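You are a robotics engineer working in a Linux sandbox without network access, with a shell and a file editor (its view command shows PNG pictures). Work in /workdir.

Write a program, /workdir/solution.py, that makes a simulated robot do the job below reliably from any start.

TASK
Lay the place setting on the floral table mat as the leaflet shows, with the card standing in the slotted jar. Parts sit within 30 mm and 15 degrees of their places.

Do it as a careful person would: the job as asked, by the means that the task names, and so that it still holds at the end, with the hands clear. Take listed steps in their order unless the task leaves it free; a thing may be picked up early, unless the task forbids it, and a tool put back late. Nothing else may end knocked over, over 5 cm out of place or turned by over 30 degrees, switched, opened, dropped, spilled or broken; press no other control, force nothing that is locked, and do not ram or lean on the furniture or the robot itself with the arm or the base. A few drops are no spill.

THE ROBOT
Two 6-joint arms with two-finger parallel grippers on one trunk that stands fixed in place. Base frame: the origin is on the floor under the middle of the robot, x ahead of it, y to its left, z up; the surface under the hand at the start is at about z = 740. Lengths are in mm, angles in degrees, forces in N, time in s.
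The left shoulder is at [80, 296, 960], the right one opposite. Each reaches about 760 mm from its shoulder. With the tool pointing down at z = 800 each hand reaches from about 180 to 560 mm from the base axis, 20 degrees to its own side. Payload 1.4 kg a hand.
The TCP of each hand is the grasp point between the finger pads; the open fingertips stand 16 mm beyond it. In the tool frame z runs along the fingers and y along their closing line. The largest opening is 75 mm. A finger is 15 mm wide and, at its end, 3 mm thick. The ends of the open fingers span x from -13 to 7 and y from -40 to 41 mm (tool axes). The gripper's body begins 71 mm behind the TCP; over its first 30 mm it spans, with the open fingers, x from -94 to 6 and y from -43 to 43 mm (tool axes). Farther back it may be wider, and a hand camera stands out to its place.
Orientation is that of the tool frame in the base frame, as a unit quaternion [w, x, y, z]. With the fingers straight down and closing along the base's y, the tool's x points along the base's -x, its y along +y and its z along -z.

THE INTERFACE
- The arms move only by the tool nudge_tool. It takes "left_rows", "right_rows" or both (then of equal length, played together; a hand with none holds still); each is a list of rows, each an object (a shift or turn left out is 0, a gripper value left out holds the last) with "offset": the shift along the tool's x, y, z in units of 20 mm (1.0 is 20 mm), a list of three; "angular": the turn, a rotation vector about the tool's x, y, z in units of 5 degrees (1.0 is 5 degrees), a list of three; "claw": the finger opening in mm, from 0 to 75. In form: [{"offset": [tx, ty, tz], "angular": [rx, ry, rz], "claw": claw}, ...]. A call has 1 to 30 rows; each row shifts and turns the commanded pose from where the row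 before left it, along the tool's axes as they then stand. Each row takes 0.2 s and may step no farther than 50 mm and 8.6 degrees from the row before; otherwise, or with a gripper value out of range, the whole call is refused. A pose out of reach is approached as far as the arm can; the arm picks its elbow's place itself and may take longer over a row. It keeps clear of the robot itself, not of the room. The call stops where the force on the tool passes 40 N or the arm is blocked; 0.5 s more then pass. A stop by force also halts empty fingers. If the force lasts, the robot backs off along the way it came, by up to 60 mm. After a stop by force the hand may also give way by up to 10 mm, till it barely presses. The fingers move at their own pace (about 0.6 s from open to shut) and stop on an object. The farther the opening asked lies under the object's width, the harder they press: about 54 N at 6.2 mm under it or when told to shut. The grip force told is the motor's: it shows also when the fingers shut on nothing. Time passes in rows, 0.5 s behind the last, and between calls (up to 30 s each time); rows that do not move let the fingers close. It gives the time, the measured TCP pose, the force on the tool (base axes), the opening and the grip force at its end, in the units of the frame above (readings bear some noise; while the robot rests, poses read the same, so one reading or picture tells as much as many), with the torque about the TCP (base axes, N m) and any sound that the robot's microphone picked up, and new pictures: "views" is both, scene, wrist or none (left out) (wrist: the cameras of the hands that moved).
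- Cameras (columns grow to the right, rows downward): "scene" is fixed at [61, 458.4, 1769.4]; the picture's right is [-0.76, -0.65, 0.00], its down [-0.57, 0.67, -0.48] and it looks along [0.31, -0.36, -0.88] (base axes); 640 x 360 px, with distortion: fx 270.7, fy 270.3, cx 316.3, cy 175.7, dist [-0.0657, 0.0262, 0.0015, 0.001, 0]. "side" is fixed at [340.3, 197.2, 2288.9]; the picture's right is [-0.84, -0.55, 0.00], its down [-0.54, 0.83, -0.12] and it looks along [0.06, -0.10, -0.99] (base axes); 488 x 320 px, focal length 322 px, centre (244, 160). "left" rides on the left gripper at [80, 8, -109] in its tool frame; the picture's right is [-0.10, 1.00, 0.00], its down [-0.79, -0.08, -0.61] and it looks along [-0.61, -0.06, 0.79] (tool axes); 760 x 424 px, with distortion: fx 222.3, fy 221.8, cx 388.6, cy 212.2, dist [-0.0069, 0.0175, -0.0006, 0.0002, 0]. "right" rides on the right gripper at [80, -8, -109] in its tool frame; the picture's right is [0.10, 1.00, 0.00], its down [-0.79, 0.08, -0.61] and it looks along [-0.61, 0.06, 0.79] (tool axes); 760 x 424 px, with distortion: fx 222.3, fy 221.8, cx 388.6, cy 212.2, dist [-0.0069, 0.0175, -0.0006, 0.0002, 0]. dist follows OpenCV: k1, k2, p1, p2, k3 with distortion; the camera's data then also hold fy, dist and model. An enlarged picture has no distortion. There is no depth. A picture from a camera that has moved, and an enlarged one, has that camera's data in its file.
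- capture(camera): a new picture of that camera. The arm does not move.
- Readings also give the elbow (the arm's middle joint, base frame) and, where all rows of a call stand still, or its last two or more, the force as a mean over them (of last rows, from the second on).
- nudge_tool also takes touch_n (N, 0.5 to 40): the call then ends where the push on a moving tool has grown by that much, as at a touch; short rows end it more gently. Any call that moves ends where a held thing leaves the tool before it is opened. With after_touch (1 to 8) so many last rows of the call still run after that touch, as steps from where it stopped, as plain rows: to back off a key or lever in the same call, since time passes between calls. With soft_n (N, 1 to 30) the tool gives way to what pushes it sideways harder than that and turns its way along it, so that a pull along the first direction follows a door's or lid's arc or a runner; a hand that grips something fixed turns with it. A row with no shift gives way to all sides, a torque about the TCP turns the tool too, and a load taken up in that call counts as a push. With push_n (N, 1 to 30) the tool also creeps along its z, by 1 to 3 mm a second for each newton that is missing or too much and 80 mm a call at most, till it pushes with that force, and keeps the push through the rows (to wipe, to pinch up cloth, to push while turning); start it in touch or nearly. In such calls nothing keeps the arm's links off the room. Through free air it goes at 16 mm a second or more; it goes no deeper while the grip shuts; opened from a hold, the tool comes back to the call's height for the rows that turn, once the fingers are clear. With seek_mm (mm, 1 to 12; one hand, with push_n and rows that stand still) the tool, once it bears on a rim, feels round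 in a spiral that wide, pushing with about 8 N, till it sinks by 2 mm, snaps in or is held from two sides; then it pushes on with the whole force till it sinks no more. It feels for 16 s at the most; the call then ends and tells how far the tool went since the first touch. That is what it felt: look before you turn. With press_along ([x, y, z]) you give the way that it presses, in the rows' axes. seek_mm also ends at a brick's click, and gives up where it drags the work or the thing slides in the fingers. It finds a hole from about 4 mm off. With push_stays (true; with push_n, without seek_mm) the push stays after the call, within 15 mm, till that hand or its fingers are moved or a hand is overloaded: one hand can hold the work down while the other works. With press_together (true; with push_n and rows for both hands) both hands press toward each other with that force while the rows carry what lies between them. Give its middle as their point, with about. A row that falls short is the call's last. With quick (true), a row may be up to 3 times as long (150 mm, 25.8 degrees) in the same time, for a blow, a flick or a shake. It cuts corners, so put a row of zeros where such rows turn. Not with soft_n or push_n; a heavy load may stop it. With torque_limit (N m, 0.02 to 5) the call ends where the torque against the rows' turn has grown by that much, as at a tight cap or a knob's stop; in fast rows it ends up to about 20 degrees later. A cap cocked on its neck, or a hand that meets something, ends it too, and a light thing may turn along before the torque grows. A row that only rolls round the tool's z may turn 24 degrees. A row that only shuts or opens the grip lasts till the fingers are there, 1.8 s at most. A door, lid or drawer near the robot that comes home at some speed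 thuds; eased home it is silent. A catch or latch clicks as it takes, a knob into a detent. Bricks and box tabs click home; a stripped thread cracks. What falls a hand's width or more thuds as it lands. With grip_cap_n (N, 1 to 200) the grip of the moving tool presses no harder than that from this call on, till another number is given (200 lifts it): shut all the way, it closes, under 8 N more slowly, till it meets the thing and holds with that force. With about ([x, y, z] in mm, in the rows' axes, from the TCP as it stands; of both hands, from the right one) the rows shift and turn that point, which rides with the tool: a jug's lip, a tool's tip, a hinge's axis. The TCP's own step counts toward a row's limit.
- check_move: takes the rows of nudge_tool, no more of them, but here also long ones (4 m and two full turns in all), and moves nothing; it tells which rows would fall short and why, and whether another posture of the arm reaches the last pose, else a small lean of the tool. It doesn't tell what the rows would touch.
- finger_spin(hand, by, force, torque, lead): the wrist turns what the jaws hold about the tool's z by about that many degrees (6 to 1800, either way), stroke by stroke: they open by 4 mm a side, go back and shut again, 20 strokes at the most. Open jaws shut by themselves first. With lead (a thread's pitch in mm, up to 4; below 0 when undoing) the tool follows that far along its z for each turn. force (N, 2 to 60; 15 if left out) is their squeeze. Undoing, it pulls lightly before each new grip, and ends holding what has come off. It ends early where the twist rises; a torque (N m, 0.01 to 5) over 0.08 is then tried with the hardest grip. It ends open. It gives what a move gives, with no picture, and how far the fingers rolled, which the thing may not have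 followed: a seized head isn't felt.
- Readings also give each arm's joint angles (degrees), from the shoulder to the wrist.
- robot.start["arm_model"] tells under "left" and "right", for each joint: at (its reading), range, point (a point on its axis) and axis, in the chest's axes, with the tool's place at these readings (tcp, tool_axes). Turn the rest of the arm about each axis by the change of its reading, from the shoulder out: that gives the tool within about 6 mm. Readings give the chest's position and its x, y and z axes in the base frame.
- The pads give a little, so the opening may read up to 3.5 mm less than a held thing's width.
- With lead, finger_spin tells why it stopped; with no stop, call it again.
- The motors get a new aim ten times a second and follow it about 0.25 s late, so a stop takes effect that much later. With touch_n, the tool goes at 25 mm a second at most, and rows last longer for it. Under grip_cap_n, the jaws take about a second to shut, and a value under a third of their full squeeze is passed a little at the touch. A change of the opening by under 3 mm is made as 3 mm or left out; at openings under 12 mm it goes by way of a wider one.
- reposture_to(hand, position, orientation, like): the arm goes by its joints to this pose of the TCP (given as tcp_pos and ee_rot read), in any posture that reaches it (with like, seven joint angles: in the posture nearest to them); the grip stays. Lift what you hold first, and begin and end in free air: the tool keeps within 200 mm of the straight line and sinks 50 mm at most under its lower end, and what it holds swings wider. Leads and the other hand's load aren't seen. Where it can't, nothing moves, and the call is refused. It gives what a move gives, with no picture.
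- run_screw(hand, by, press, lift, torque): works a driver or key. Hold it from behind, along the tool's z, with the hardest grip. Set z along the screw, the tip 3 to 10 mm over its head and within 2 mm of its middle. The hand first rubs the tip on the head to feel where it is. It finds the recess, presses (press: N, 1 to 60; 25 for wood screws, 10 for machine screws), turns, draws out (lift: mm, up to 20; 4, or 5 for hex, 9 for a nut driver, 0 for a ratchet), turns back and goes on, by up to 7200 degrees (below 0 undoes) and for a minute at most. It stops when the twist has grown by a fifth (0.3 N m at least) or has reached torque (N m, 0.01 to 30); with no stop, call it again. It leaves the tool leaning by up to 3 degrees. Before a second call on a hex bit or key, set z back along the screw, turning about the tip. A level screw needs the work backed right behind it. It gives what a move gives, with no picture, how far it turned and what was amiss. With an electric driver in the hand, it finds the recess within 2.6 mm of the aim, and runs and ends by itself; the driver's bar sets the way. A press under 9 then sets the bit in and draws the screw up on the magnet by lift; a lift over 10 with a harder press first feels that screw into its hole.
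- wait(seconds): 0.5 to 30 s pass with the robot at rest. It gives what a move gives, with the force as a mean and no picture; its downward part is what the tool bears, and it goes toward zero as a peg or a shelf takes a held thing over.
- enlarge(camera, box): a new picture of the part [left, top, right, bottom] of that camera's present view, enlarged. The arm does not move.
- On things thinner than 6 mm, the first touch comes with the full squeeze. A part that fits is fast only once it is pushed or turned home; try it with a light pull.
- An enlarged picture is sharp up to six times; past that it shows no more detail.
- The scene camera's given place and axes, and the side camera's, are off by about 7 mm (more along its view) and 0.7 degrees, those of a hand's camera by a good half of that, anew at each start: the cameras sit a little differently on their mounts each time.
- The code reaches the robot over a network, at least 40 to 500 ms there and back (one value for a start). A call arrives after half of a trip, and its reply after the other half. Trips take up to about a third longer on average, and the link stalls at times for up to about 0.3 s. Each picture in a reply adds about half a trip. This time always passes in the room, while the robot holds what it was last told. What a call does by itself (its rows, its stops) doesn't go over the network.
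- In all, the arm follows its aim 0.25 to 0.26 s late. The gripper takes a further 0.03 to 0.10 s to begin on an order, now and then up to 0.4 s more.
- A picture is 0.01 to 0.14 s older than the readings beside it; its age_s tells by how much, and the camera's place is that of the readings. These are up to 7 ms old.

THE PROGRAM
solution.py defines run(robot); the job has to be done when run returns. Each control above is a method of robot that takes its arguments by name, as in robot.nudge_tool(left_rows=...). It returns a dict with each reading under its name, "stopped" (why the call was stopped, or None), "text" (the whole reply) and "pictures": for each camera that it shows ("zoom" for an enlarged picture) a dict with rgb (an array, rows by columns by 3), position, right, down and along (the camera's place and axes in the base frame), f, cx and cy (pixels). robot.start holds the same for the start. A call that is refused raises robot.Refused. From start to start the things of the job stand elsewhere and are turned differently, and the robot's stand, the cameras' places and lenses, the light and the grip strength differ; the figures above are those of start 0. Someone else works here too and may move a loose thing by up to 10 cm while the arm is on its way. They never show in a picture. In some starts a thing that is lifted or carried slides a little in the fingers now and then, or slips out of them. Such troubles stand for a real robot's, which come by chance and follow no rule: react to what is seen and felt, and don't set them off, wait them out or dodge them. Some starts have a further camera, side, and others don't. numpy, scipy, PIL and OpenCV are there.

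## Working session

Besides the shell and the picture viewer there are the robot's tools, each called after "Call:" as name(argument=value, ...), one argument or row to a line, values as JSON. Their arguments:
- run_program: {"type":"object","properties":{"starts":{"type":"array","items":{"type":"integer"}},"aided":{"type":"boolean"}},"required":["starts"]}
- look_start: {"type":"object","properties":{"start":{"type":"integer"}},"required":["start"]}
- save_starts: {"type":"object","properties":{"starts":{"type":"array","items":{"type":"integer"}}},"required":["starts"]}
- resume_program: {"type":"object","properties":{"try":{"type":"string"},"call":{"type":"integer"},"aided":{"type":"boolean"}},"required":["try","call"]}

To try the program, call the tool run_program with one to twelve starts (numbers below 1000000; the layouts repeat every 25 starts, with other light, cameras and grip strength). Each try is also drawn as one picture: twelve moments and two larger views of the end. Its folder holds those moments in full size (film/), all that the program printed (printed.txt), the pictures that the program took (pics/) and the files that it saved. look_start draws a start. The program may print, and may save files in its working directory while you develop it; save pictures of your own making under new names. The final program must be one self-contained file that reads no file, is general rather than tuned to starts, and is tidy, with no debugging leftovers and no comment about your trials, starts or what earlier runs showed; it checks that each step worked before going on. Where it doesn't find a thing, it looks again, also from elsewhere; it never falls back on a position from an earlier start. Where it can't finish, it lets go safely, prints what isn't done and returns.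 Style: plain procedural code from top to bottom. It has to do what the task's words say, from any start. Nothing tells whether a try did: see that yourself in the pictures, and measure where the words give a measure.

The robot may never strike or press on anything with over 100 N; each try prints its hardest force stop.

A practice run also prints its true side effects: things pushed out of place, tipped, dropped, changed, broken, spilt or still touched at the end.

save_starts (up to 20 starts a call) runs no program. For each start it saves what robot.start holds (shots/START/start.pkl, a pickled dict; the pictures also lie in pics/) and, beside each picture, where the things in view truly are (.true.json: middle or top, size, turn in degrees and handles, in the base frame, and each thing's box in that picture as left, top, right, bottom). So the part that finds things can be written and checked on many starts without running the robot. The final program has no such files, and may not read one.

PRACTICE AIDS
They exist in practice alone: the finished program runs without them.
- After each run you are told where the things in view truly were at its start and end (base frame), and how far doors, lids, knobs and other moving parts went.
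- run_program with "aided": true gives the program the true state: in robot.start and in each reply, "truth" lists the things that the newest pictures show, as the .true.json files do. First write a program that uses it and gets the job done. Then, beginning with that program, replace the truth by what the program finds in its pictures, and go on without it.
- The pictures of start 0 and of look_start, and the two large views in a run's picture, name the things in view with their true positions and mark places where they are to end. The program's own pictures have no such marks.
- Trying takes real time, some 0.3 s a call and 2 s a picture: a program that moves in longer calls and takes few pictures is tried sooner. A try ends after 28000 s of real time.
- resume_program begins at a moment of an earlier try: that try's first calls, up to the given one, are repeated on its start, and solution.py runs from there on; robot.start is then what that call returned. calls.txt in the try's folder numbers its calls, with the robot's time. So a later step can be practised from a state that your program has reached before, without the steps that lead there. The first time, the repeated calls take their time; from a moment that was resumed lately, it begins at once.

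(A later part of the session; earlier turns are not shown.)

```bash
cd /workdir && ls && wc -l src/*.py && cat src/10_base.py src/20_room.py
```

```text
build.sh
old_calib
pics
runs
shots
solution.py
src
src_bak1
start0
tools
view
  221 src/10_base.py
  137 src/20_room.py
  202 src/30_motion.py
  216 src/40_camera.py
   69 src/45_look.py
  250 src/50_see.py
  114 src/55_find.py
  274 src/60_plan.py
  146 src/70_handle.py
   83 src/80_clear.py
   23 src/85_start.py
   72 src/90_task.py
 1807 total
"""Lay the place setting on the floral mat in the order and at the places that the leaflet shows.

Lengths are in mm and angles in degrees. Poses are 4 x 4 matrices in the base frame, alone or stacked.
A thing's frame has its origin at the middle of its underside, with z up and x along its heading.
"""
from types import SimpleNamespace

import cv2
import numpy as np
from numpy.linalg import inv, norm
from scipy.ndimage import map_coordinates
from scipy.optimize import least_squares, minimize
from scipy.spatial.transform import Rotation

HANDS = ("left", "right")
TABLE = 740.0
MAT_TOP = TABLE + 5
MAT_HALF = np.array([175.0, 230.0])
MAT_LINE = np.array([166.6, 221.0])

# The leaflet's steps: place of each part on the mat (away from the diner, to the left, up).
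PLACES = {
    "big plate": (-20, 0, 0),
    "small plate": (-20, 0, 4),
    "bowl": (-20, 0, 8),
    "spoon": (-50, -180, 0),
    "fork": (-48, 180, 0),
    "glass": (120, -170, 0),
    "jar": (120, 170, 0),
    "card": (120, 170, 30),
}
PLATES = ("big plate", "small plate")
CUTLERY = ("spoon", "fork")
MASS = {"big plate": 0.62, "small plate": 0.35, "bowl": 0.25, "fork": 0.03, "spoon": 0.03, "glass": 0.2, "jar": 0.08,
        "card": 0.0}

S = SimpleNamespace()


class Unfinished(Exception):
    """A step could not be done."""


# ---------------------------------------------------------------- poses

def turn(axis, degrees):
    angle = np.radians(np.asarray(degrees, float))
    pose = np.zeros(angle.shape + (4, 4))
    i, j = (axis + 1) % 3, (axis + 2) % 3
    pose[..., axis, axis] = pose[..., 3, 3] = 1
    pose[..., i, i] = pose[..., j, j] = np.cos(angle)
    pose[..., j, i], pose[..., i, j] = np.sin(angle), -np.sin(angle)
    return pose


def shift(x, y, z):
    offset = np.stack(np.broadcast_arrays(x, y, z), -1)
    pose = np.tile(np.eye(4), offset.shape[:-1] + (1, 1))
    pose[..., :3, 3] = offset
    return pose


def standing(x, y, z, yaw=0.0):
    return shift(x, y, z) @ turn(2, yaw)


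def from_vector(vector):
    """The pose of a shift followed by a rotation vector."""
    pose = shift(*vector[:3])
    pose[:3, :3] = Rotation.from_rotvec(vector[3:6], degrees=True).as_matrix()
    return pose


def to_vector(pose):
    return np.r_[pose[:3, 3], Rotation.from_matrix(pose[:3, :3]).as_rotvec(degrees=True)]


def apply(pose, points):
    return np.asarray(points, float) @ np.swapaxes(pose[..., :3, :3], -1, -2) + pose[..., None, :3, 3]


def yaw_of(pose):
    return np.degrees(np.arctan2(pose[1, 0], pose[0, 0]))


def wrap(angle, period=360):
    return (angle + period / 2) % period - period / 2


def apart(a, b):
    """The level distance between two poses."""
    return norm(a[..., :2, 3] - b[..., :2, 3], axis=-1)


def grid(*axes):
    return np.stack(np.meshgrid(*axes, indexing="ij"), -1).reshape(-1, len(axes)).astype(float)


def ring(radius, z=0.0, count=36):
    angle = np.linspace(0, 2 * np.pi, count, endpoint=False)
    return np.c_[radius * np.cos(angle), radius * np.sin(angle), np.full(count, z)]


def between(a, b, step):
    """Poses on the straight way from a to b, at most step mm and step / 5 degrees apart."""
    rotation = to_vector(inv(a) @ b)[3:]
    count = int(np.ceil(max(norm(b[:3, 3] - a[:3, 3]) / step, 5 * norm(rotation) / step, 1)))
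    return np.array([shift(*(t * (b - a)[:3, 3])) @ a @ from_vector(np.r_[0, 0, 0, t * rotation])
                     for t in np.linspace(0, 1, count + 1)[1:]])


# ---------------------------------------------------------------- arm model

SIDE = {"left": 1, "right": -1}
LINKS = ((2, (20, 0, 0)), (1, (0, 0, 264)), (1, (-60, 0, 245)), (1, (0, 0, 74)), (0, (0, 0, 0)), (2, (44, 0, 166.3)))
JOINT_LOW = np.array([-125, -45, 27, -85, -85, -115])
JOINT_HIGH = np.array([125, 112, 152, 85, 85, 115])
ARM_WEIGHTS = ((1, 1.2, (0, 0, -132)), (2, 1.0, (30, 0, -122)), (3, 0.8, (0, 0, -18)), (5, 0.8, (-35, 0, -100)))
SERVO_GIVE = np.degrees(1 / np.array([80, 80, 80, 10, 10, 10]))
SERVO_FRICTION = np.array([0.12, 0.38, 0.15, 0.25, 0.2, 0.18])

# What the motors do not tell: joint offsets, pose of the arm's foot, pose of the camera on the hand, sag.
ERROR_MEAN = np.r_[np.zeros(10), -1.1, np.zeros(7), 0.04, 0.04, 0.2, 0.6]
ERROR_SPREAD = np.r_[0.6, 0.6, 0.6, 3, 2.5, 3, 3, 4, 3, 0.3, 0.4, 0.2, 3, 3, 4, 0.3, 0.3, 0.1, 0.02, 0.04, 0.2, 0.4]
BACKLASH = np.array([0, 0.01, 0.01, 0.15, 0.08, 0.08])
# The other joints make up for an offset of the wrist's pitch, as if the foot stood so far forward per degree.
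FOOT_PER_PITCH = 4.15


def foot(hand, error=None):
    pose = shift(60, 300 * SIDE[hand], 960)
    return pose if error is None else pose @ shift(FOOT_PER_PITCH * error[3], 0, 0) @ from_vector(error[6:12])


def chain(joints):
    """The frame at the end of each link, from the arm's foot."""
    frames = [np.eye(4)]
    for index, (axis, length) in enumerate(LINKS):
        frames.append(frames[-1] @ turn(axis, joints[..., index]) @ shift(*length))
    return frames[1:]


def solve_joints(tool):
    """Joint angles for a tool pose given from the arm's foot. Out of reach the elbow comes out straight."""
    wrist = tool[..., :3, 3] - 44 * tool[..., :3, 0] - 166.3 * tool[..., :3, 2]
    swing = np.degrees(np.arctan2(wrist[..., 1], wrist[..., 0]))
    local = turn(2, -swing) @ tool
    pitch = np.arctan2(local[..., 0, 2], local[..., 2, 2]) % (2 * np.pi)
    out = np.hypot(wrist[..., 0], wrist[..., 1]) - 20 - 74 * np.sin(pitch)
    up = wrist[..., 2] - 74 * np.cos(pitch)
    upper, fore = 264, np.hypot(60, 245)
    bend = np.arccos(np.clip((out ** 2 + up ** 2 - upper ** 2 - fore ** 2) / (2 * upper * fore), -1, 1))
    shoulder = np.arctan2(out, up) - np.arctan2(fore * np.sin(bend), upper + fore * np.cos(bend))
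    elbow = bend + np.arctan2(60, 245)
    lean = -np.arcsin(np.clip(local[..., 1, 2], -1, 1))
    roll = np.arctan2(local[..., 1, 0], local[..., 1, 1])
    return np.degrees(np.stack([np.radians(swing), shoulder, elbow, pitch - shoulder - elbow, lean, roll], -1))


def weight_torque(frames, weights):
    """The torque on each joint from weights, each given as the link that bears it, its mass and its centre."""
    torque = np.zeros(frames[-1].shape[:-2] + (6,))
    for link, mass, centre in weights:
        for index in range(1, link + 1):
            lever = (frames[link] @ np.r_[centre, 1])[..., :3] - frames[index - 1][..., :3, 3]
            axis = frames[index][..., :3, LINKS[index][0]]
            torque[..., index] += 9.81e-3 * mass * (axis[..., 1] * lever[..., 0] - axis[..., 0] * lever[..., 1])
    return torque


def load_weights(hand):
    if S.load is None or S.load.hand != hand:
        return ()
    return ((5, MASS[S.load.name], S.load.pose[:3, 3]),)


def joint_error(hand, joints, error):
    """True minus read joint angles: offset, sag under the weight of arm and load, and play."""
    torque = weight_torque(chain(joints), ARM_WEIGHTS + load_weights(hand))
    return error[:6] + np.r_[0, error[18:22], 0.2] * torque + BACKLASH * np.tanh(torque / 0.05)


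def shortfall(joints, error):
    """A nearly straight arm reaches less far than the shift of its foot would give: this as a change of the joints."""
    swing, shoulder, elbow = np.moveaxis(np.radians(joints[..., :3]), -1, 0)
    half = np.maximum(elbow - np.arctan2(60, 245), 0.1) / 2
    along = FOOT_PER_PITCH * error[3] * np.cos(swing) * np.sin(shoulder + half) / 516
    reach = np.cos(half - along * np.sin(half) / (np.sin(half) ** 2 + 0.005)) - along
    return np.degrees(np.arccos(np.minimum(reach, 1)) - half)[..., None] * (0, -1, 2, -1, 0, 0)


def true_frames(hand, joints, error):
    return [foot(hand, error) @ frame for frame in chain(joints + joint_error(hand, joints, error) + shortfall(joints, error))]


def true_tool(hand, joints, error=None):
    """Where the tool really is at these read joint angles."""
    error = S.error[hand] if error is None else error
    return true_frames(hand, joints, error)[-1]


def true_camera(hand, joints, error=None):
    error = S.error[hand] if error is None else error
    return true_tool(hand, joints, error) @ from_vector(error[12:18]) @ S.mount[hand]


def joints_for(hand, tool):
    """The read joint angles at which the tool really has this pose."""
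    error = S.error[hand]
    true = solve_joints(inv(foot(hand, error)) @ tool)
    joints = nominal = true - joint_error(hand, true, error)
    for _ in range(8):
        joints = nominal - shortfall(joints, error)
    return joints


def joint_margin(hand, joints):
    low = JOINT_LOW + (0, 0, 1.4 * abs(S.error[hand][3]), 0, 0, 0)
    return np.minimum(joints - low, JOINT_HIGH - joints).min(-1)


# ---------------------------------------------------------------- shapes and clearance

PLATFORM_FRONT = 165.0
# Round things: a profile of (radius, height) and its half thickness.
PROFILES = {
    "big plate": (((0, 2), (88, 2), (133, 18)), 2),
    "small plate": (((0, 2), (68, 2), (103, 18)), 2),
    "big riser": (((0, 15), (52, 15)), 15),
    "small riser": (((0, 15), (42, 15)), 15),
    "bowl": (((0, 3), (26, 3), (47, 24), (58, 46), (64, 65)), 2.5),
    "glass": (((0, 2), (29, 2), (29, 50), (29, 98)), 2),
    "jar": (((0, 20), (0, 22)), 23),
}
# Other things: boxes from their low to their high corner.
BOXES = {
    "fork": (((-97, -6.5, 0), (30, 6.5, 13)), ((30, -13, 0), (98, 13, 10))),
    "spoon": (((-96, -6.5, 0), (32, 6.5, 13)), ((32, -20, 0), (97, 20, 12))),
    "card": (((-1, -40, 0), (1, 40, 55)),),
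    "block": (((-20, -50, 0), (20, 50, 20)),),
    "rest": (((-50, -85, 0), (50, 85, 8)), ((-50, -85, 0), (50, -60, 18)), ((-50, 60, 0), (50, 85, 18))),
    "mat": (((-175, -230, -5), (175, 230, 0)),),
    "table": (((-220, -625, -40), (480, 625, 0)),),
    "trunk": (((-110, -436, 798), (PLATFORM_FRONT, 436, 862)), ((-110, -100, 0), (110, 100, 800))),
    "walls": (((-900, 640, -900), (900, 999, 900)), ((495, -999, -900), (999, 999, 900))),
    "unseen": (((-400, -700, 0), (500, 700, 110)), ((205, -320, 0), (500, 320, 280))),
    "leaflet": (((0, -210, 0), (300, 210, 265)),),
}
SUPPORTS = ("table", "mat")
# What a part may stand on or in, and how far above that thing's underside.
STANDS = {"big plate": {"big riser": 30}, "small plate": {"small riser": 30, "big plate": 4}, "bowl": {"small plate": 4},
          "card": {"block": 7, "jar": 30}}
STACKS = ((*PLATES, "bowl", "big riser", "small riser"), ("jar", "card", "block"))
LEAFLET_LEAN = 27.0
FAR = 40.0


def bounds(name):
    """The low and the high corner of a thing, in its own frame."""
    if name in PROFILES:
        (radius, height), thickness = PROFILES[name][0][-1], PROFILES[name][1]
        return np.array([-radius - thickness, -radius - thickness, 0]), np.array([radius, radius, height]) + thickness
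    return np.min(BOXES[name], axis=(0, 1)), np.max(BOXES[name], axis=(0, 1))


def distance_to(name, local):
    """Distance to a thing from points in its own frame; negative inside it and under a rim."""
    if name in PROFILES:
        profile, thickness = PROFILES[name]
        radius, height = np.hypot(local[..., 0], local[..., 1]), local[..., 2]
        nearest = np.inf
        for (r0, z0), (r1, z1) in zip(profile, profile[1:] + ((profile[-1][0], thickness - 0.1),)):
            t = np.clip(((radius - r0) * (r1 - r0) + (height - z0) * (z1 - z0)) / ((r1 - r0) ** 2 + (z1 - z0) ** 2), 0, 1)
            nearest = np.minimum(nearest, np.hypot(radius - r0 - t * (r1 - r0), height - z0 - t * (z1 - z0)))
        under = (radius < profile[-1][0]) & (height > 0) & (height < np.interp(radius, *zip(*profile)))
        return np.where(under, -nearest, nearest) - thickness
    beyond = [np.maximum(np.array(low) - local, local - np.array(high)) for low, high in BOXES[name]]
    if name == "leaflet":
        beyond[0][..., 0] = -local @ turn(1, LEAFLET_LEAN)[:3, 0]
    return np.min([norm(np.maximum(b, 0), axis=-1) + np.minimum(b.max(-1), 0) for b in beyond], axis=0)


def surface_points(name):
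    """Points that outline a thing, in its own frame."""
    if name == "jar":
        return np.vstack([ring(15, 0, 8), ring(23, 21, 12), ring(15, 43, 8)])
    if name in PROFILES:
        profile, thickness = PROFILES[name]
        return np.vstack([ring(r + thickness, max(z - thickness, 0), 8 + int(r / 4)) for r, z in profile[1:]])
    return np.vstack([grid(*[np.linspace(a, b, 2 + int((b - a) / 25)) for a, b in zip(low, high)])
                      for low, high in BOXES[name]])


def finger_points(opening, side):
    outline = np.array([(7, 16), (-4, 16), (7, 6), (-12, 6), (7, -5), (-21, -5), (7, -17), (-29, -17), (7, -30),
                        (-40, -30), (7, -43), (-25, -43), (-58, -43), (7, -57), (-25, -57), (-60, -57), (-94, -52)])
    inner = np.full(len(outline), opening / 2)
    return np.vstack([np.c_[outline[:, 0], side * y, outline[:, 1]] for y in (inner, inner + 3 + 0.3 * (16 - outline[:, 1]))])


def fingertips(opening):
    points = np.vstack([finger_points(opening, side) for side in (-1, 1)])
    return points[points[:, 2] == points[:, 2].max()]


def hand_balls(opening):
    """The hand as balls (x, y, z, radius) in the tool frame; away from the fingertips they include a margin."""
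    fingers = np.vstack([finger_points(opening, side) for side in (-1, 1)])
    rail = grid((-91, -60, -28, 3), (-42, -14, 14, 42), (-68, -84))
    rest = [(-44, 0, -110, 34), (-44, 0, -140, 34), (-44, 0, -170, 36), (-82, 0, -98, 16),
            (10, 0, -124, 14), (35, 0, -124, 14), (60, 0, -124, 14), (86, 0, -116, 18)]
    return np.vstack([np.c_[fingers, np.clip(-fingers[:, 2] / 30, 0, 2)], np.c_[rail, np.full(len(rail), 5)], rest])


def arm_balls(hand, joints, opening):
    """Centres and radii of balls round the hand, what it holds, the wrist and the forearm."""
    frames = true_frames(hand, joints, S.error[hand])
    balls = hand_balls(opening)
    if S.load and S.load.hand == hand:
        points = apply(S.load.pose, surface_points(S.load.name))
        balls = np.vstack([balls, np.c_[points, np.zeros(len(points))]])
    elbow, wrist = frames[1][..., None, :3, 3], frames[2][..., None, :3, 3]
    forearm = elbow + np.array([0, 0.3, 0.55, 0.8, 1])[:, None] * (wrist - elbow)
    centres = [apply(frames[5], balls[:, :3]), apply(frames[3], [(-58, 0, 0), (35, 0, -35)]), forearm]
    return np.concatenate(centres, -2), np.r_[balls[:, 3], 50, 34, 55, 50, 45, 45, 48]


def room_distance(points, names, radii=0.0):
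    """Distance from balls to the named things, up to FAR."""
    radii = np.broadcast_to(radii, points.shape[:-1])
    nearest = np.full(points.shape[:-1], FAR)
    for name in names:
        low, high = bounds(name)
        local = (points - S.things[name][:3, 3]) @ S.things[name][:3, :3]
        near = (np.abs(local - (low + high) / 2) - (high - low) / 2).max(-1) < FAR + radii
        nearest[near] = np.minimum(nearest[near], distance_to(name, local[near]) - radii[near])
    return nearest


def all_but(*names):
    return [name for name in S.things if name not in names]


def ground(point):
    """The height of the mat or the table under a point."""
    return MAT_TOP if (np.abs(apply(inv(S.things["mat"]), [point])[0, :2]) < MAT_HALF).all() else TABLE


def clearance(hand, joints, opening, names):
    """How far the arm stays from the named things and from the other arm."""
    centres, radii = arm_balls(hand, joints, opening)
    other = HANDS[hand == "left"]
    others, sizes = arm_balls(other, parked(other), 0)
    big, large = radii > 20, sizes > 20
    gaps = norm(centres[..., big, None, :] - others[large], axis=-1) - radii[big, None] - sizes[large]
    return np.minimum(room_distance(centres, names, radii).min(-1), gaps.min((-1, -2), initial=np.inf) - 40)
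```

```bash
cd /workdir && cat src/30_motion.py src/60_plan.py
```

```text
# ---------------------------------------------------------------- moving

def parked(hand):
    return np.array([25.0 * SIDE[hand], -12, 108, 72, 0, 0])


def read_joints(hand):
    """The joint angles that belong to the last read tool pose."""
    w, x, y, z = S.reading[hand + "_ee_rot"]
    tool = shift(*S.reading[hand + "_tcp_pos"])
    tool[:3, :3] = Rotation.from_quat([x, y, z, w]).as_matrix()
    return solve_joints(inv(foot(hand)) @ tool)


def tool_now(hand):
    return true_tool(hand, read_joints(hand))


def opening_now(hand):
    return max(S.reading[hand + "_opening"], 0.0)


def sag(hand, joints):
    """By how much the load pulls the joints from their command."""
    return SERVO_GIVE * weight_torque(chain(joints), load_weights(hand))


def regain(hand):
    """After a stop, make the command known again by ordering the pose that holds the hand where it is."""
    for each in HANDS:
        S.aim[each] = S.command[each] = read_joints(each)
    command = S.aim[hand] - sag(hand, S.aim[hand])
    pose = foot(hand) @ chain(command)[-1]
    try:
        S.reading = S.robot.reposture_to(hand=hand, position=pose[:3, 3].tolist(), like=list(S.reading[hand + "_joint angles"]),
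                                         orientation=np.roll(Rotation.from_matrix(pose[:3, :3]).as_quat(), 1).tolist())
        S.command[hand] = command
    except S.robot.Refused:
        pass


def send(hand, rows, **options):
    """Play rows on one hand. False if the arm was stopped."""
    for first in range(0, len(rows), 30):
        S.reading = S.robot.nudge_tool(**{hand + "_rows": rows[first:first + 30]}, **options)
        if S.reading["stopped"]:
            regain(hand)
            return False
    return True


def follow(hand, joints, opening=None, trim=0.0, **options):
    """Go through these joint angles. The command makes up for the load and for friction, and ends with the trim."""
    joints = np.vstack([S.aim[hand], joints])
    slack = [S.slack[hand]]
    for step in np.diff(joints, axis=0):
        slack.append(np.clip(slack[-1] + 2 * step, -SERVO_FRICTION, SERVO_FRICTION))
    commands = joints - sag(hand, joints) + slack
    blend = np.minimum(np.arange(len(joints)) / min(len(joints) - 1, 3), 1)[:, None]
    commands += (1 - blend) * (S.command[hand] - commands[0]) + blend * trim
    corners = chain(commands)[-1]
    poses = np.concatenate([corners[:1]] + [between(a, b, 42) for a, b in zip(corners, corners[1:])])
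    steps = [to_vector(step) for step in inv(poses[:-1]) @ poses[1:]]
    rows = [{"offset": (step[:3] / 20).tolist(), "angular": (step[3:] / 5).tolist()} for step in steps]
    if opening is not None:
        rows[0]["claw"] = float(opening)
    S.aim[hand], S.command[hand], S.slack[hand], S.trim[hand] = joints[-1], commands[-1], slack[-1], trim
    return send(hand, rows, **options)


def stay(hand, rows, trim=0.0):
    return follow(hand, np.tile(S.aim[hand], (rows, 1)), trim=trim)


def aim_miss(hand):
    """Where the aim lies from the tool: shift and turn in the tool's axes."""
    return to_vector(inv(tool_now(hand)) @ true_tool(hand, S.aim[hand]))


def settle(hand, tolerance=1.5, tries=4):
    """Take up what the soft joints leave between the aim and the tool."""
    for _ in range(tries):
        miss = aim_miss(hand)
        if norm(miss[:3]) < tolerance and norm(miss[3:]) < 0.8:
            break
        behind = S.aim[hand] - read_joints(hand)
        S.slack[hand] = np.clip(S.slack[hand] + behind, -SERVO_FRICTION, SERVO_FRICTION)
        if not stay(hand, 2, np.clip(S.trim[hand] + 0.7 * behind, -4, 4)):
            return False
    return True


def glide(hand, tool, step=10, **options):
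    """Move the tool straight to a true pose."""
    return follow(hand, joints_for(hand, between(true_tool(hand, S.aim[hand]), tool, step)), **options)


def set_fingers(hand, opening, **options):
    send(hand, [{"claw": float(opening)}], **options)
    return opening_now(hand)


def joint_line(a, b):
    return np.linspace(a, b, 2 + int(np.abs(b - a).max() / 1.5))


def paced(path):
    """Joint angles along a path in steps that fit one row; slower, and gentle at the ends, with a load."""
    poses = chain(path)[-1]
    steps = np.array([to_vector(step) for step in inv(poses[:-1]) @ poses[1:]])
    rows = np.r_[0, np.cumsum(np.maximum(norm(steps[:, :3], axis=1) / 38, norm(steps[:, 3:], axis=1) / 7.6))]
    share = np.linspace(0, 1, int(rows[-1] * (2.2 if S.load else 1)) + 2)[1:]
    share = (1 - np.cos(np.pi * share)) / 2 if S.load else share
    return np.stack([np.interp(share * rows[-1], rows, joint) for joint in path.T], -1)


def raised(hand, joints, height):
    """Joint angles with the tool higher up and, where that is out of reach, nearer."""
    tool = true_tool(hand, joints)
    inward = foot(hand)[:2, 3] - tool[:2, 3]
    for back in (0, 30, 70):
        higher = joints_for(hand, shift(*(back * inward / norm(inward)), height) @ tool)
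        if joint_margin(hand, higher) > 0:
            return higher
    return np.clip(higher, JOINT_LOW, JOINT_HIGH)


def detours(hand, start, goal):
    """Postures to pass: the tool drawn back from each end to where it has the most room, and a high one between."""
    ends = []
    for joints in (start, goal):
        tool = true_tool(hand, joints)
        moves = grid((-60, -30, 0), (-40, 0, 40), (0, 30, 60))
        drawn = joints_for(hand, shift(*moves.T) @ tool @ shift(0, 0, np.array([[0], [-50]]))).reshape(-1, 6)
        drawn = np.vstack([joints, drawn[joint_margin(hand, drawn) > 0]])
        room = clearance(hand, np.linspace(joints, drawn, 5)[1:], 40, S.things)
        ends.append(drawn[np.argmax(room.sum(0) - norm(drawn - joints, axis=1) / 10)])
    vias = np.vstack([np.mean(ends, axis=0), parked(hand), S.library[hand][::40]])
    vias = vias[clearance(hand, vias, 40, S.things) > 30]
    return [(*ends, via) for via in sorted(vias, key=lambda via: norm(ends - via, axis=1).sum())[:40]]


def routes(hand, start, goal):
    """Ways between two postures, each as a list of paths: first those that keep a load level, lower before higher."""
    if S.load:
        first, last = true_tool(hand, np.array([start, goal])) @ S.load.pose
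        for up, down, out in ((0, 0, 0), (25, 25, 0), (0, 0, 50), (25, 25, 50), (60, 0, 0), (0, 60, 0), (60, 60, 0),
                              (60, 60, 50), (110, 110, 0)):
            a, b = shift(0, 0, up) @ first, shift(0, 0, down) @ last
            across = np.concatenate([a[None], between(a, b, 12)])
            across[:, 0, 3] += out * np.sin(np.linspace(0, np.pi, len(across)))
            pieces = [np.concatenate([first[None], between(first, a, 12)]), across, np.concatenate([b[None], between(b, last, 12)])]
            paths = [joints_for(hand, piece @ inv(S.load.pose)) for piece in pieces if norm(piece[0] - piece[-1]) > 0]
            if paths and joint_margin(hand, np.vstack(paths)).min() > -1:
                yield paths
    yield [joint_line(start, goal)]
    middle = np.array([(start[0] + goal[0]) / 2, 5, 90, 65, 0, 0])
    heights = ((0, 25), (25, 0), (25, 25), (0, 60), (60, 0), (60, 60), (0, 120), (120, 0), (120, 120))
    for up, down, via in [(*pair, []) for pair in heights] + [(height, height, [middle]) for height in (0, 50, 120) if not S.load]:
        corners = [start, raised(hand, start, up), *via, raised(hand, goal, down), goal]
        yield [joint_line(a, b) for a, b in zip(corners, corners[1:])]
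    for first, last, via in detours(hand, start, goal) if not S.load else ():
        corners = [start, first, via, last, goal]
        yield [joint_line(a, b) for a, b in zip(corners, corners[1:])]


def find_way(hand, start, goal, opening):
    """The first clear way between two postures, in steps of one row, or None."""
    ends = clearance(hand, np.array([start, goal]), opening, S.things)
    for paths in routes(hand, start, goal):
        checked = np.vstack(paths)
        places = chain(checked)[-1][:, :3, 3]
        needed = np.min([end - 1 + 0.15 * norm(places - places[index], axis=1) for end, index in zip(ends, (0, -1))], axis=0)
        if (clearance(hand, checked, opening, S.things) >= np.minimum(needed, 14 if S.load else 18)).all():
            return np.vstack([paced(path) for path in paths])
    return None


def travel(hand, goal, opening=None):
    """Take the hand to these joint angles and let it come to rest, with the other hand out of the way."""
    other = HANDS[hand == "left"]
    if S.working == other:
        park(other)
    S.working = hand
    way = find_way(hand, S.aim[hand], goal, max(opening_now(hand), opening or 0))
    if way is None or not follow(hand, np.vstack([way, [goal] * 4]), opening):
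        return False
    if norm(aim_miss(hand)[:3]) > 15:
        regain(hand)
        return follow(hand, paced(joint_line(S.aim[hand], goal))) and norm(aim_miss(hand)[:3]) < 15
    return True


def park(hand):
    S.working = None
    for _ in range(3):
        if np.abs(S.aim[hand] - parked(hand)).max() < 1 or travel(hand, parked(hand)):
            break
        follow(hand, paced(joint_line(S.aim[hand], raised(hand, S.aim[hand], 40))))
    S.working = None


# ---------------------------------------------------------------- choosing grasps and moves

# For each part: its width where it is held, the opening to come and go with, and the openings that tell it is held.
WIDTHS = {"big plate": 4, "small plate": 4, "bowl": 4, "fork": 13, "spoon": 13, "glass": 62, "jar": 46, "card": 1,
          "block": 70}
OPENINGS = {"big plate": 24, "small plate": 24, "bowl": 26, "fork": 30, "spoon": 30, "glass": 75, "jar": 70, "card": 38,
            "block": 70}
PUSH_OPENINGS = {"card": 12, "block": 70}
HELD_WIDTHS = {"big plate": (1.5, 10), "small plate": (1.5, 10), "bowl": (1.5, 11), "fork": (7, 17), "spoon": (7, 17),
               "glass": (52, 67), "jar": (36, 52), "card": (-1, 4)}
PLATE_TIP = {"big plate": 2.5, "small plate": 4.0}
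LIFT, PRESS = 25.0, 8.0


def grasps(name):
    """Tool poses in a part's frame as the fingers come to it and as they then hold it, and a cost for each."""
    around, sides, zero = np.arange(0, 360, 10), (0, 180), [0]
    # Columns: azimuth, grip point (x, y, z), lean, tilt about the closing line, flip, twist and lean forced on the part.
    if name in PLATES:
        inner, edge = np.array(PROFILES[name][0][-2:])
        radius, height = edge + 10 * (inner - edge) / norm(inner - edge)
        lean = -np.degrees(np.arctan2(*(edge - inner)))
        skews = zero if S.things[name][2, 3] > TABLE + 20 else (0, 5)
        rows = grid(around, zero, [radius], [height], [lean], np.arange(-40, 41, 10), sides, zero, skews)
    elif name == "bowl":
        rows = grid(around, zero, [62], [58], [-17], np.arange(-45, 46, 15), sides, zero, zero)
    elif name in ("glass", "jar"):
        rows = grid(around, zero, zero, [78] if name == "glass" else (25, 32), zero, np.arange(-70, 71, 10), zero, zero, zero)
    elif name in CUTLERY:
        rows = grid(sides, (-82, -58, -34, -10), zero, [6.5], (-24, -18, -9, 0, 9, 18, 24), np.arange(-52.5, 53, 10.5), zero,
                    (-30, -15, 0, 15, 30), zero)
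        rows[:, 1] *= np.cos(np.radians(rows[:, 0]))
    else:
        rows = grid((-90, 90), (-28, -14, 0, 14, 28), zero, [47], zero, np.arange(-60, 61, 15), zero,
                    np.arange(-36, 37, 12), np.arange(-56, 57, 7))
    azimuth, x, y, z, lean, tilt, flip, twist, skew = rows.T
    point = turn(2, azimuth) @ shift(x, y, z)
    fingers = turn(0, lean) @ turn(1, 180 + tilt) @ turn(2, flip)
    cost = np.abs(tilt) / (3 if name in PLATES else 8) + np.hypot(twist, skew) + 25 * (np.hypot(twist, skew) > 0)
    if name in CUTLERY:
        lowest = apply(point @ fingers, fingertips(WIDTHS[name]))[..., 2].min(-1)
        fingers = fingers @ shift(0, 0, (0.5 - lowest) / fingers[:, 2, 2])
        cost += lean ** 2 / 30 + np.abs(np.abs(x) - 10) / 8
    elif name == "jar":
        cost += z - 25
    elif name == "card":
        cost += np.abs(x) / 8
    return SimpleNamespace(come=point @ turn(2, twist) @ turn(0, skew) @ fingers, hold=point @ fingers, cost=cost)


def backed(name, tools):
    """Tool poses from which the fingers come to a part: straight back, or up the slope of a plate's rim."""
    if name not in PLATES:
        return tools @ shift(0, 0, -45)
    x, z = tools[..., 2, 0], tools[..., 2, 2]
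    return tools @ shift(37 * x / np.hypot(x, z), 0, 37 * z / np.hypot(x, z))


def opening_for(name, pose):
    """The opening with which to come to a part at this pose or leave it; small where a plate's rim is low."""
    return 13 if name in PLATES and pose[2, 3] < TABLE + 20 else OPENINGS[name]


def overhang(name):
    """How far a part has to be drawn out from under the robot's platform before it can be lifted."""
    points = apply(S.things[name], surface_points(name))
    under = np.abs(points[:, 1]) < bounds("trunk")[1][1] + 15
    return np.max(PLATFORM_FRONT + 12 - points[under, 0], initial=0)


def stance_cost(hand, name, tools, draw_out=0):
    """How awkward it is to take or leave a part with the tool at these poses; infinite where it cannot be done."""
    cost = np.full(tools.shape[:-2], np.inf)
    error = S.error[hand]
    near = joint_margin(hand, solve_joints(inv(foot(hand, error)) @ tools) - error[:6]) > 0
    tools = tools[near]
    joints = joints_for(hand, np.stack([tools, backed(name, tools), shift(draw_out, 0, LIFT) @ tools], 1))
    margin = joint_margin(hand, joints).min(-1)
    room = np.full(len(joints), -1.0)
    width, opening = WIDTHS[name], OPENINGS[name]
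    beneath = [other for other in (*SUPPORTS, *STANDS.get(name, ())) if other in S.things]
    for batch in np.array_split(np.flatnonzero(margin > 0), 1 + len(joints) // 1000):
        batch = batch[clearance(hand, joints[batch, 0], width, beneath) > -2.5]
        room[batch] = clearance(hand, joints[batch], opening, all_but(name, *beneath)).min(-1)
    cost[near] = np.where(room > 1, np.maximum(14 - margin, 0) + 1.5 * np.maximum(16 - room, 0), np.inf)
    return cost


def take_costs(name, options):
    """For each hand and each of these grasps, how awkward it is to take the part where it is."""
    return options.cost + [stance_cost(hand, name, S.things[name] @ options.come, overhang(name)) for hand in HANDS]


def set_down_tools(name, places, holds):
    """Tool poses for setting a part down. A plate is tipped on its far edge to keep the hand off what is below."""
    tools = places[:, None] @ holds
    if name in PLATES:
        foot_radius = PROFILES[name][0][1][0]
        azimuth = np.degrees(np.arctan2(holds[:, 1, 3], holds[:, 0, 3]))
        edge = turn(2, azimuth) @ shift(-foot_radius, 0, 0)
        tools = places[:, None] @ (edge @ turn(1, -PLATE_TIP[name]) @ inv(edge) @ holds)
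    return tools


def place_of(name):
    return S.things["mat"] @ shift(*PLACES[name])


def final_poses(name):
    """The poses in which to lay a part, and a cost for each."""
    place = place_of(name)
    if name == "card":
        jar = S.things["jar"]
        return (jar @ standing(0, 0, STANDS["card"]["jar"], 180 * (abs(yaw_of(jar)) > 90)))[None], np.zeros(1)
    if name == "small plate":
        place = shift(*np.clip((S.things["big plate"] - place)[:2, 3], -10, 10), 0) @ place
    yaws = np.array((-4, 0, 4) if name in CUTLERY else (0, 180) if name == "jar" else range(0, 360, 10))
    offsets = np.vstack([np.zeros(3), ring(5 if name == "small plate" else 12, 0, 4)])
    poses = place @ shift(*offsets.T)[:, None] @ turn(2, yaws)
    cost = norm(offsets, axis=1)[:, None] + np.abs(yaws) * (name in CUTLERY)
    return poses.reshape(-1, 4, 4), cost.ravel()


def in_the_way(name, pose, names, gap):
    """Which of the named things lie within the gap of the part's outline at this pose, seen from above."""
    outline = cv2.convexHull(apply(pose, surface_points(name))[:, :2].astype(np.float32))
    return [other for other in names
            if max(cv2.pointPolygonTest(outline, tuple(point), True)
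                   for point in apply(S.things[other], surface_points(other))[:, :2]) > -gap]


def spare_poses(name):
    """Free poses on the mat or the table where a part can wait, clear of the places that are still to be filled."""
    mat = S.things["mat"]
    spots = grid(np.arange(-170, 331, 50), np.arange(-450, 451, 50), np.arange(0, 360, 30))
    poses = mat @ standing(spots[:, 0], spots[:, 1], 0, spots[:, 2])
    points = apply(poses, surface_points(name))
    on_mat = (np.abs(apply(inv(mat), points)[..., :2]) - MAT_HALF).max(-1)
    poses[on_mat.min(-1) > 0, 2, 3] = TABLE
    free = (on_mat.max(-1) < -5) | (on_mat.min(-1) > 8)
    free &= (np.abs(apply(inv(S.things["table"]), points)[..., :2] - (130, 0)) < (320, 590)).all((-1, -2))
    free &= room_distance(points, all_but(name, *SUPPORTS)).min(-1) > 18
    free &= norm(points - apply(S.things[name], surface_points(name)), axis=-1).max(-1) > 45
    for other in list(PLACES)[:list(PLACES).index(name) + 1]:
        local = apply(inv(place_of(other)), points)
        free &= distance_to(other, local).min(-1) > (25 if other != name else -FAR)
    return poses[free]


def plan_push(name, start, goal):
    """How the fingertips push the block from one pose to another, or None. With its card in it, it is pushed at one
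    end; the empty block is pushed at its near side with the fingers spread, which also turns it."""
    if name == "card":
        heading, half = turn(2, 90 * np.sign((inv(start) @ goal)[1, 3])), 50
        yaw, lean, tilt = grid((-15, 0, 15), np.arange(-45, 46, 5), (0, 15, 30, 45)).T
    else:
        heading, half = np.eye(4), 20
        yaw, lean, tilt = grid([0], [0], np.arange(0, 61, 5)).T
    fingers = turn(2, yaw) @ turn(0, lean) @ turn(1, 180 - tilt) @ turn(2, 180)
    x, y, z = np.moveaxis(apply(fingers, fingertips(PUSH_OPENINGS[name])), -1, 0)
    come, touch = (heading @ shift(-half - gap - x.max(-1), -y.mean(-1), 4 - z.min(-1)) @ fingers for gap in (12, 0))
    cost, present = np.tile(np.abs(yaw) + np.abs(lean) / 4 + tilt / 8, (len(HANDS), 1)), dict(S.things)
    for block, tools in ((start, come), (goal, touch)):
        believe(name, block @ shift(0, 0, STANDS[name]["block"] if name == "card" else 0))
        cost += [stance_cost(hand, name, block @ tools) for hand in HANDS]
    S.things = present
    side, i = np.unravel_index(cost.argmin(), cost.shape)
    if np.isinf(cost.min()):
        return None
    return SimpleNamespace(name=name, hand=HANDS[side], cost=cost.min(), goal=goal, take=start @ come[i],
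                           come=inv(S.things[name]) @ start @ come[i], leave=goal @ touch[i], clear=goal @ come[i])


def block_gaps(start, goal):
    """How far the block stays from other things at each step of its way between two poses."""
    blocks = np.concatenate([start[None], between(start, goal, 10)])
    return room_distance(apply(blocks, surface_points("block")), all_but("card", "block", "table")).min(-1)


def block_home():
    return S.things["block"] if S.block_home is None else S.block_home


def astray(blocks):
    """Whether the block would have to be brought back from these poses."""
    return (apart(blocks, block_home()) > 25) | ((inv(block_home()) @ blocks)[..., 0, 0] < np.cos(np.radians(18)))


def plan_drawing(move):
    """A card that leans in its slot wedges there and takes the block along. So where the hand reaches it only aslant,
    it first draws the block nearer and turns it until the card can stand upright. This notes how, and the cost."""
    x, y, yaw, lean = grid(np.arange(-110, 21, 10), (-15, 0, 15), np.arange(-63, 64, 7), (0, 4, 12, 20, 30, 40)).T
    blocks = block_home() @ standing(x, y, 0, yaw)
    tools = blocks @ shift(-20, 0, 0) @ turn(1, -lean) @ shift(20, 0, STANDS["card"]["block"]) @ move.hold
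    cost = lean + 60 * (lean > 4) + np.hypot(x, y) / 6 + np.abs(yaw) / 4
    cost += astray(blocks) * (10 + np.maximum(0.6 * np.abs(yaw) + x, 0))
    cost[joint_margin(move.hand, joints_for(move.hand, tools)) < 0] = np.inf
    best = np.argsort(cost)[:min(400, np.isfinite(cost).sum())]
    present, least = dict(S.things), np.inf
    for batch in np.array_split(best, 8):
        cost[batch] += stance_cost(move.hand, "card", tools[batch]) / 2
        S.things["card"] = move.goal
        for i in batch[np.argsort(cost[batch])]:
            if cost[i] < least:
                gaps = block_gaps(S.things["block"], blocks[i])
                if gaps.min() > min(gaps[0] - 1, 5) and (not astray(blocks[i]) or plan_push("block", blocks[i], block_home())):
                    least, move.block, move.lift = cost[i], blocks[i], shift(0, 0, [0, LIFT + 10]) @ tools[i]
        S.things = dict(present)
        if np.isfinite(least):
            break
    move.cost += least


def plan_lift(move):
    """Note the tool poses by which the part is taken off its place."""
    out = shift([0, move.draw_out], 0, 3) @ move.take if move.draw_out else []
    move.lift = np.array([*out, shift(move.draw_out, 0, 0) @ move.take @ inv(move.hold) @ shift(0, 0, LIFT) @ move.hold])
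    if move.name == "card" and S.things["card"][2, 3] < TABLE + 20:
        plan_drawing(move)


def can_carry(move):
    """Whether there is a way to the part, and on from the lifted part to over its goal; that is noted in the move."""
    pose = S.things.pop(move.name)
    S.load = SimpleNamespace(hand=move.hand, name=move.name, pose=inv(move.hold))
    ends = joints_for(move.hand, np.array([move.lift[-1], shift(0, 0, LIFT) @ move.leave]))
    move.way = find_way(move.hand, *ends, WIDTHS[move.name])
    S.load, S.things[move.name] = None, pose
    before = joints_for(move.hand, backed(move.name, move.take))
    return move.way is not None and find_way(move.hand, parked(move.hand), before, OPENINGS[move.name]) is not None


def plan_move(name, goals, goal_cost, steps=3):
    """The first move of the cheapest chain of moves that takes a part to one of the goals, or None."""
    options = grasps(name)
    takes = S.things[name] @ options.come
    draw_out = overhang(name)
    take_cost = dict(zip(HANDS, take_costs(name, options)))
    straight = np.isclose(options.come, options.hold).all((-1, -2))
    best, least = None, np.inf
    for step in range(steps * np.isfinite(list(take_cost.values())).any()):
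        candidates = []
        for hand in HANDS:
            usable = np.flatnonzero(np.isfinite(take_cost[hand]))
            leaves = set_down_tools(name, goals, options.hold[usable])
            cost = take_cost[hand][usable] + goal_cost[:, None] + stance_cost(hand, name, leaves)
            goal, grasp = np.nonzero(np.isfinite(cost))
            swing = joints_for(hand, leaves[goal, grasp]) - joints_for(hand, takes[usable[grasp]])
            for total, j, i in zip(cost[goal, grasp] + norm(swing, axis=1) / 25, goal, grasp):
                candidates.append(SimpleNamespace(name=name, hand=hand, cost=total, goal=goals[j], leave=leaves[j, i],
                                                  take=takes[usable[i]], come=options.come[usable[i]],
                                                  hold=options.hold[usable[i]], last=step == 0, draw_out=draw_out))
        candidates.sort(key=lambda move: move.cost)
        for move in candidates[:6] + candidates[6:150:6]:
            if move.cost < least:
                plan_lift(move)
            if move.cost < least and can_carry(move):
                best, least = move, move.cost
        if step == steps - 1 or least < 35 * (step + 1):
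            break
        spares, holds = spare_poses(name), options.hold[straight]
        onward = np.full(len(spares), np.inf)
        for hand in HANDS:
            rest = (goal_cost[:, None] + stance_cost(hand, name, goals[:, None] @ holds)).min(0) + options.cost[straight]
            usable = np.argsort(rest)[:min(60, np.isfinite(rest).sum())]
            there = stance_cost(hand, name, spares[:, None] @ holds[usable]) + rest[usable]
            onward = np.minimum(onward, there.min(1, initial=np.inf))
        kept = np.argsort(onward)[:min(250, np.isfinite(onward).sum())]
        goals, goal_cost = spares[kept], onward[kept] + 20
        if not len(kept):
            break
    return best
```

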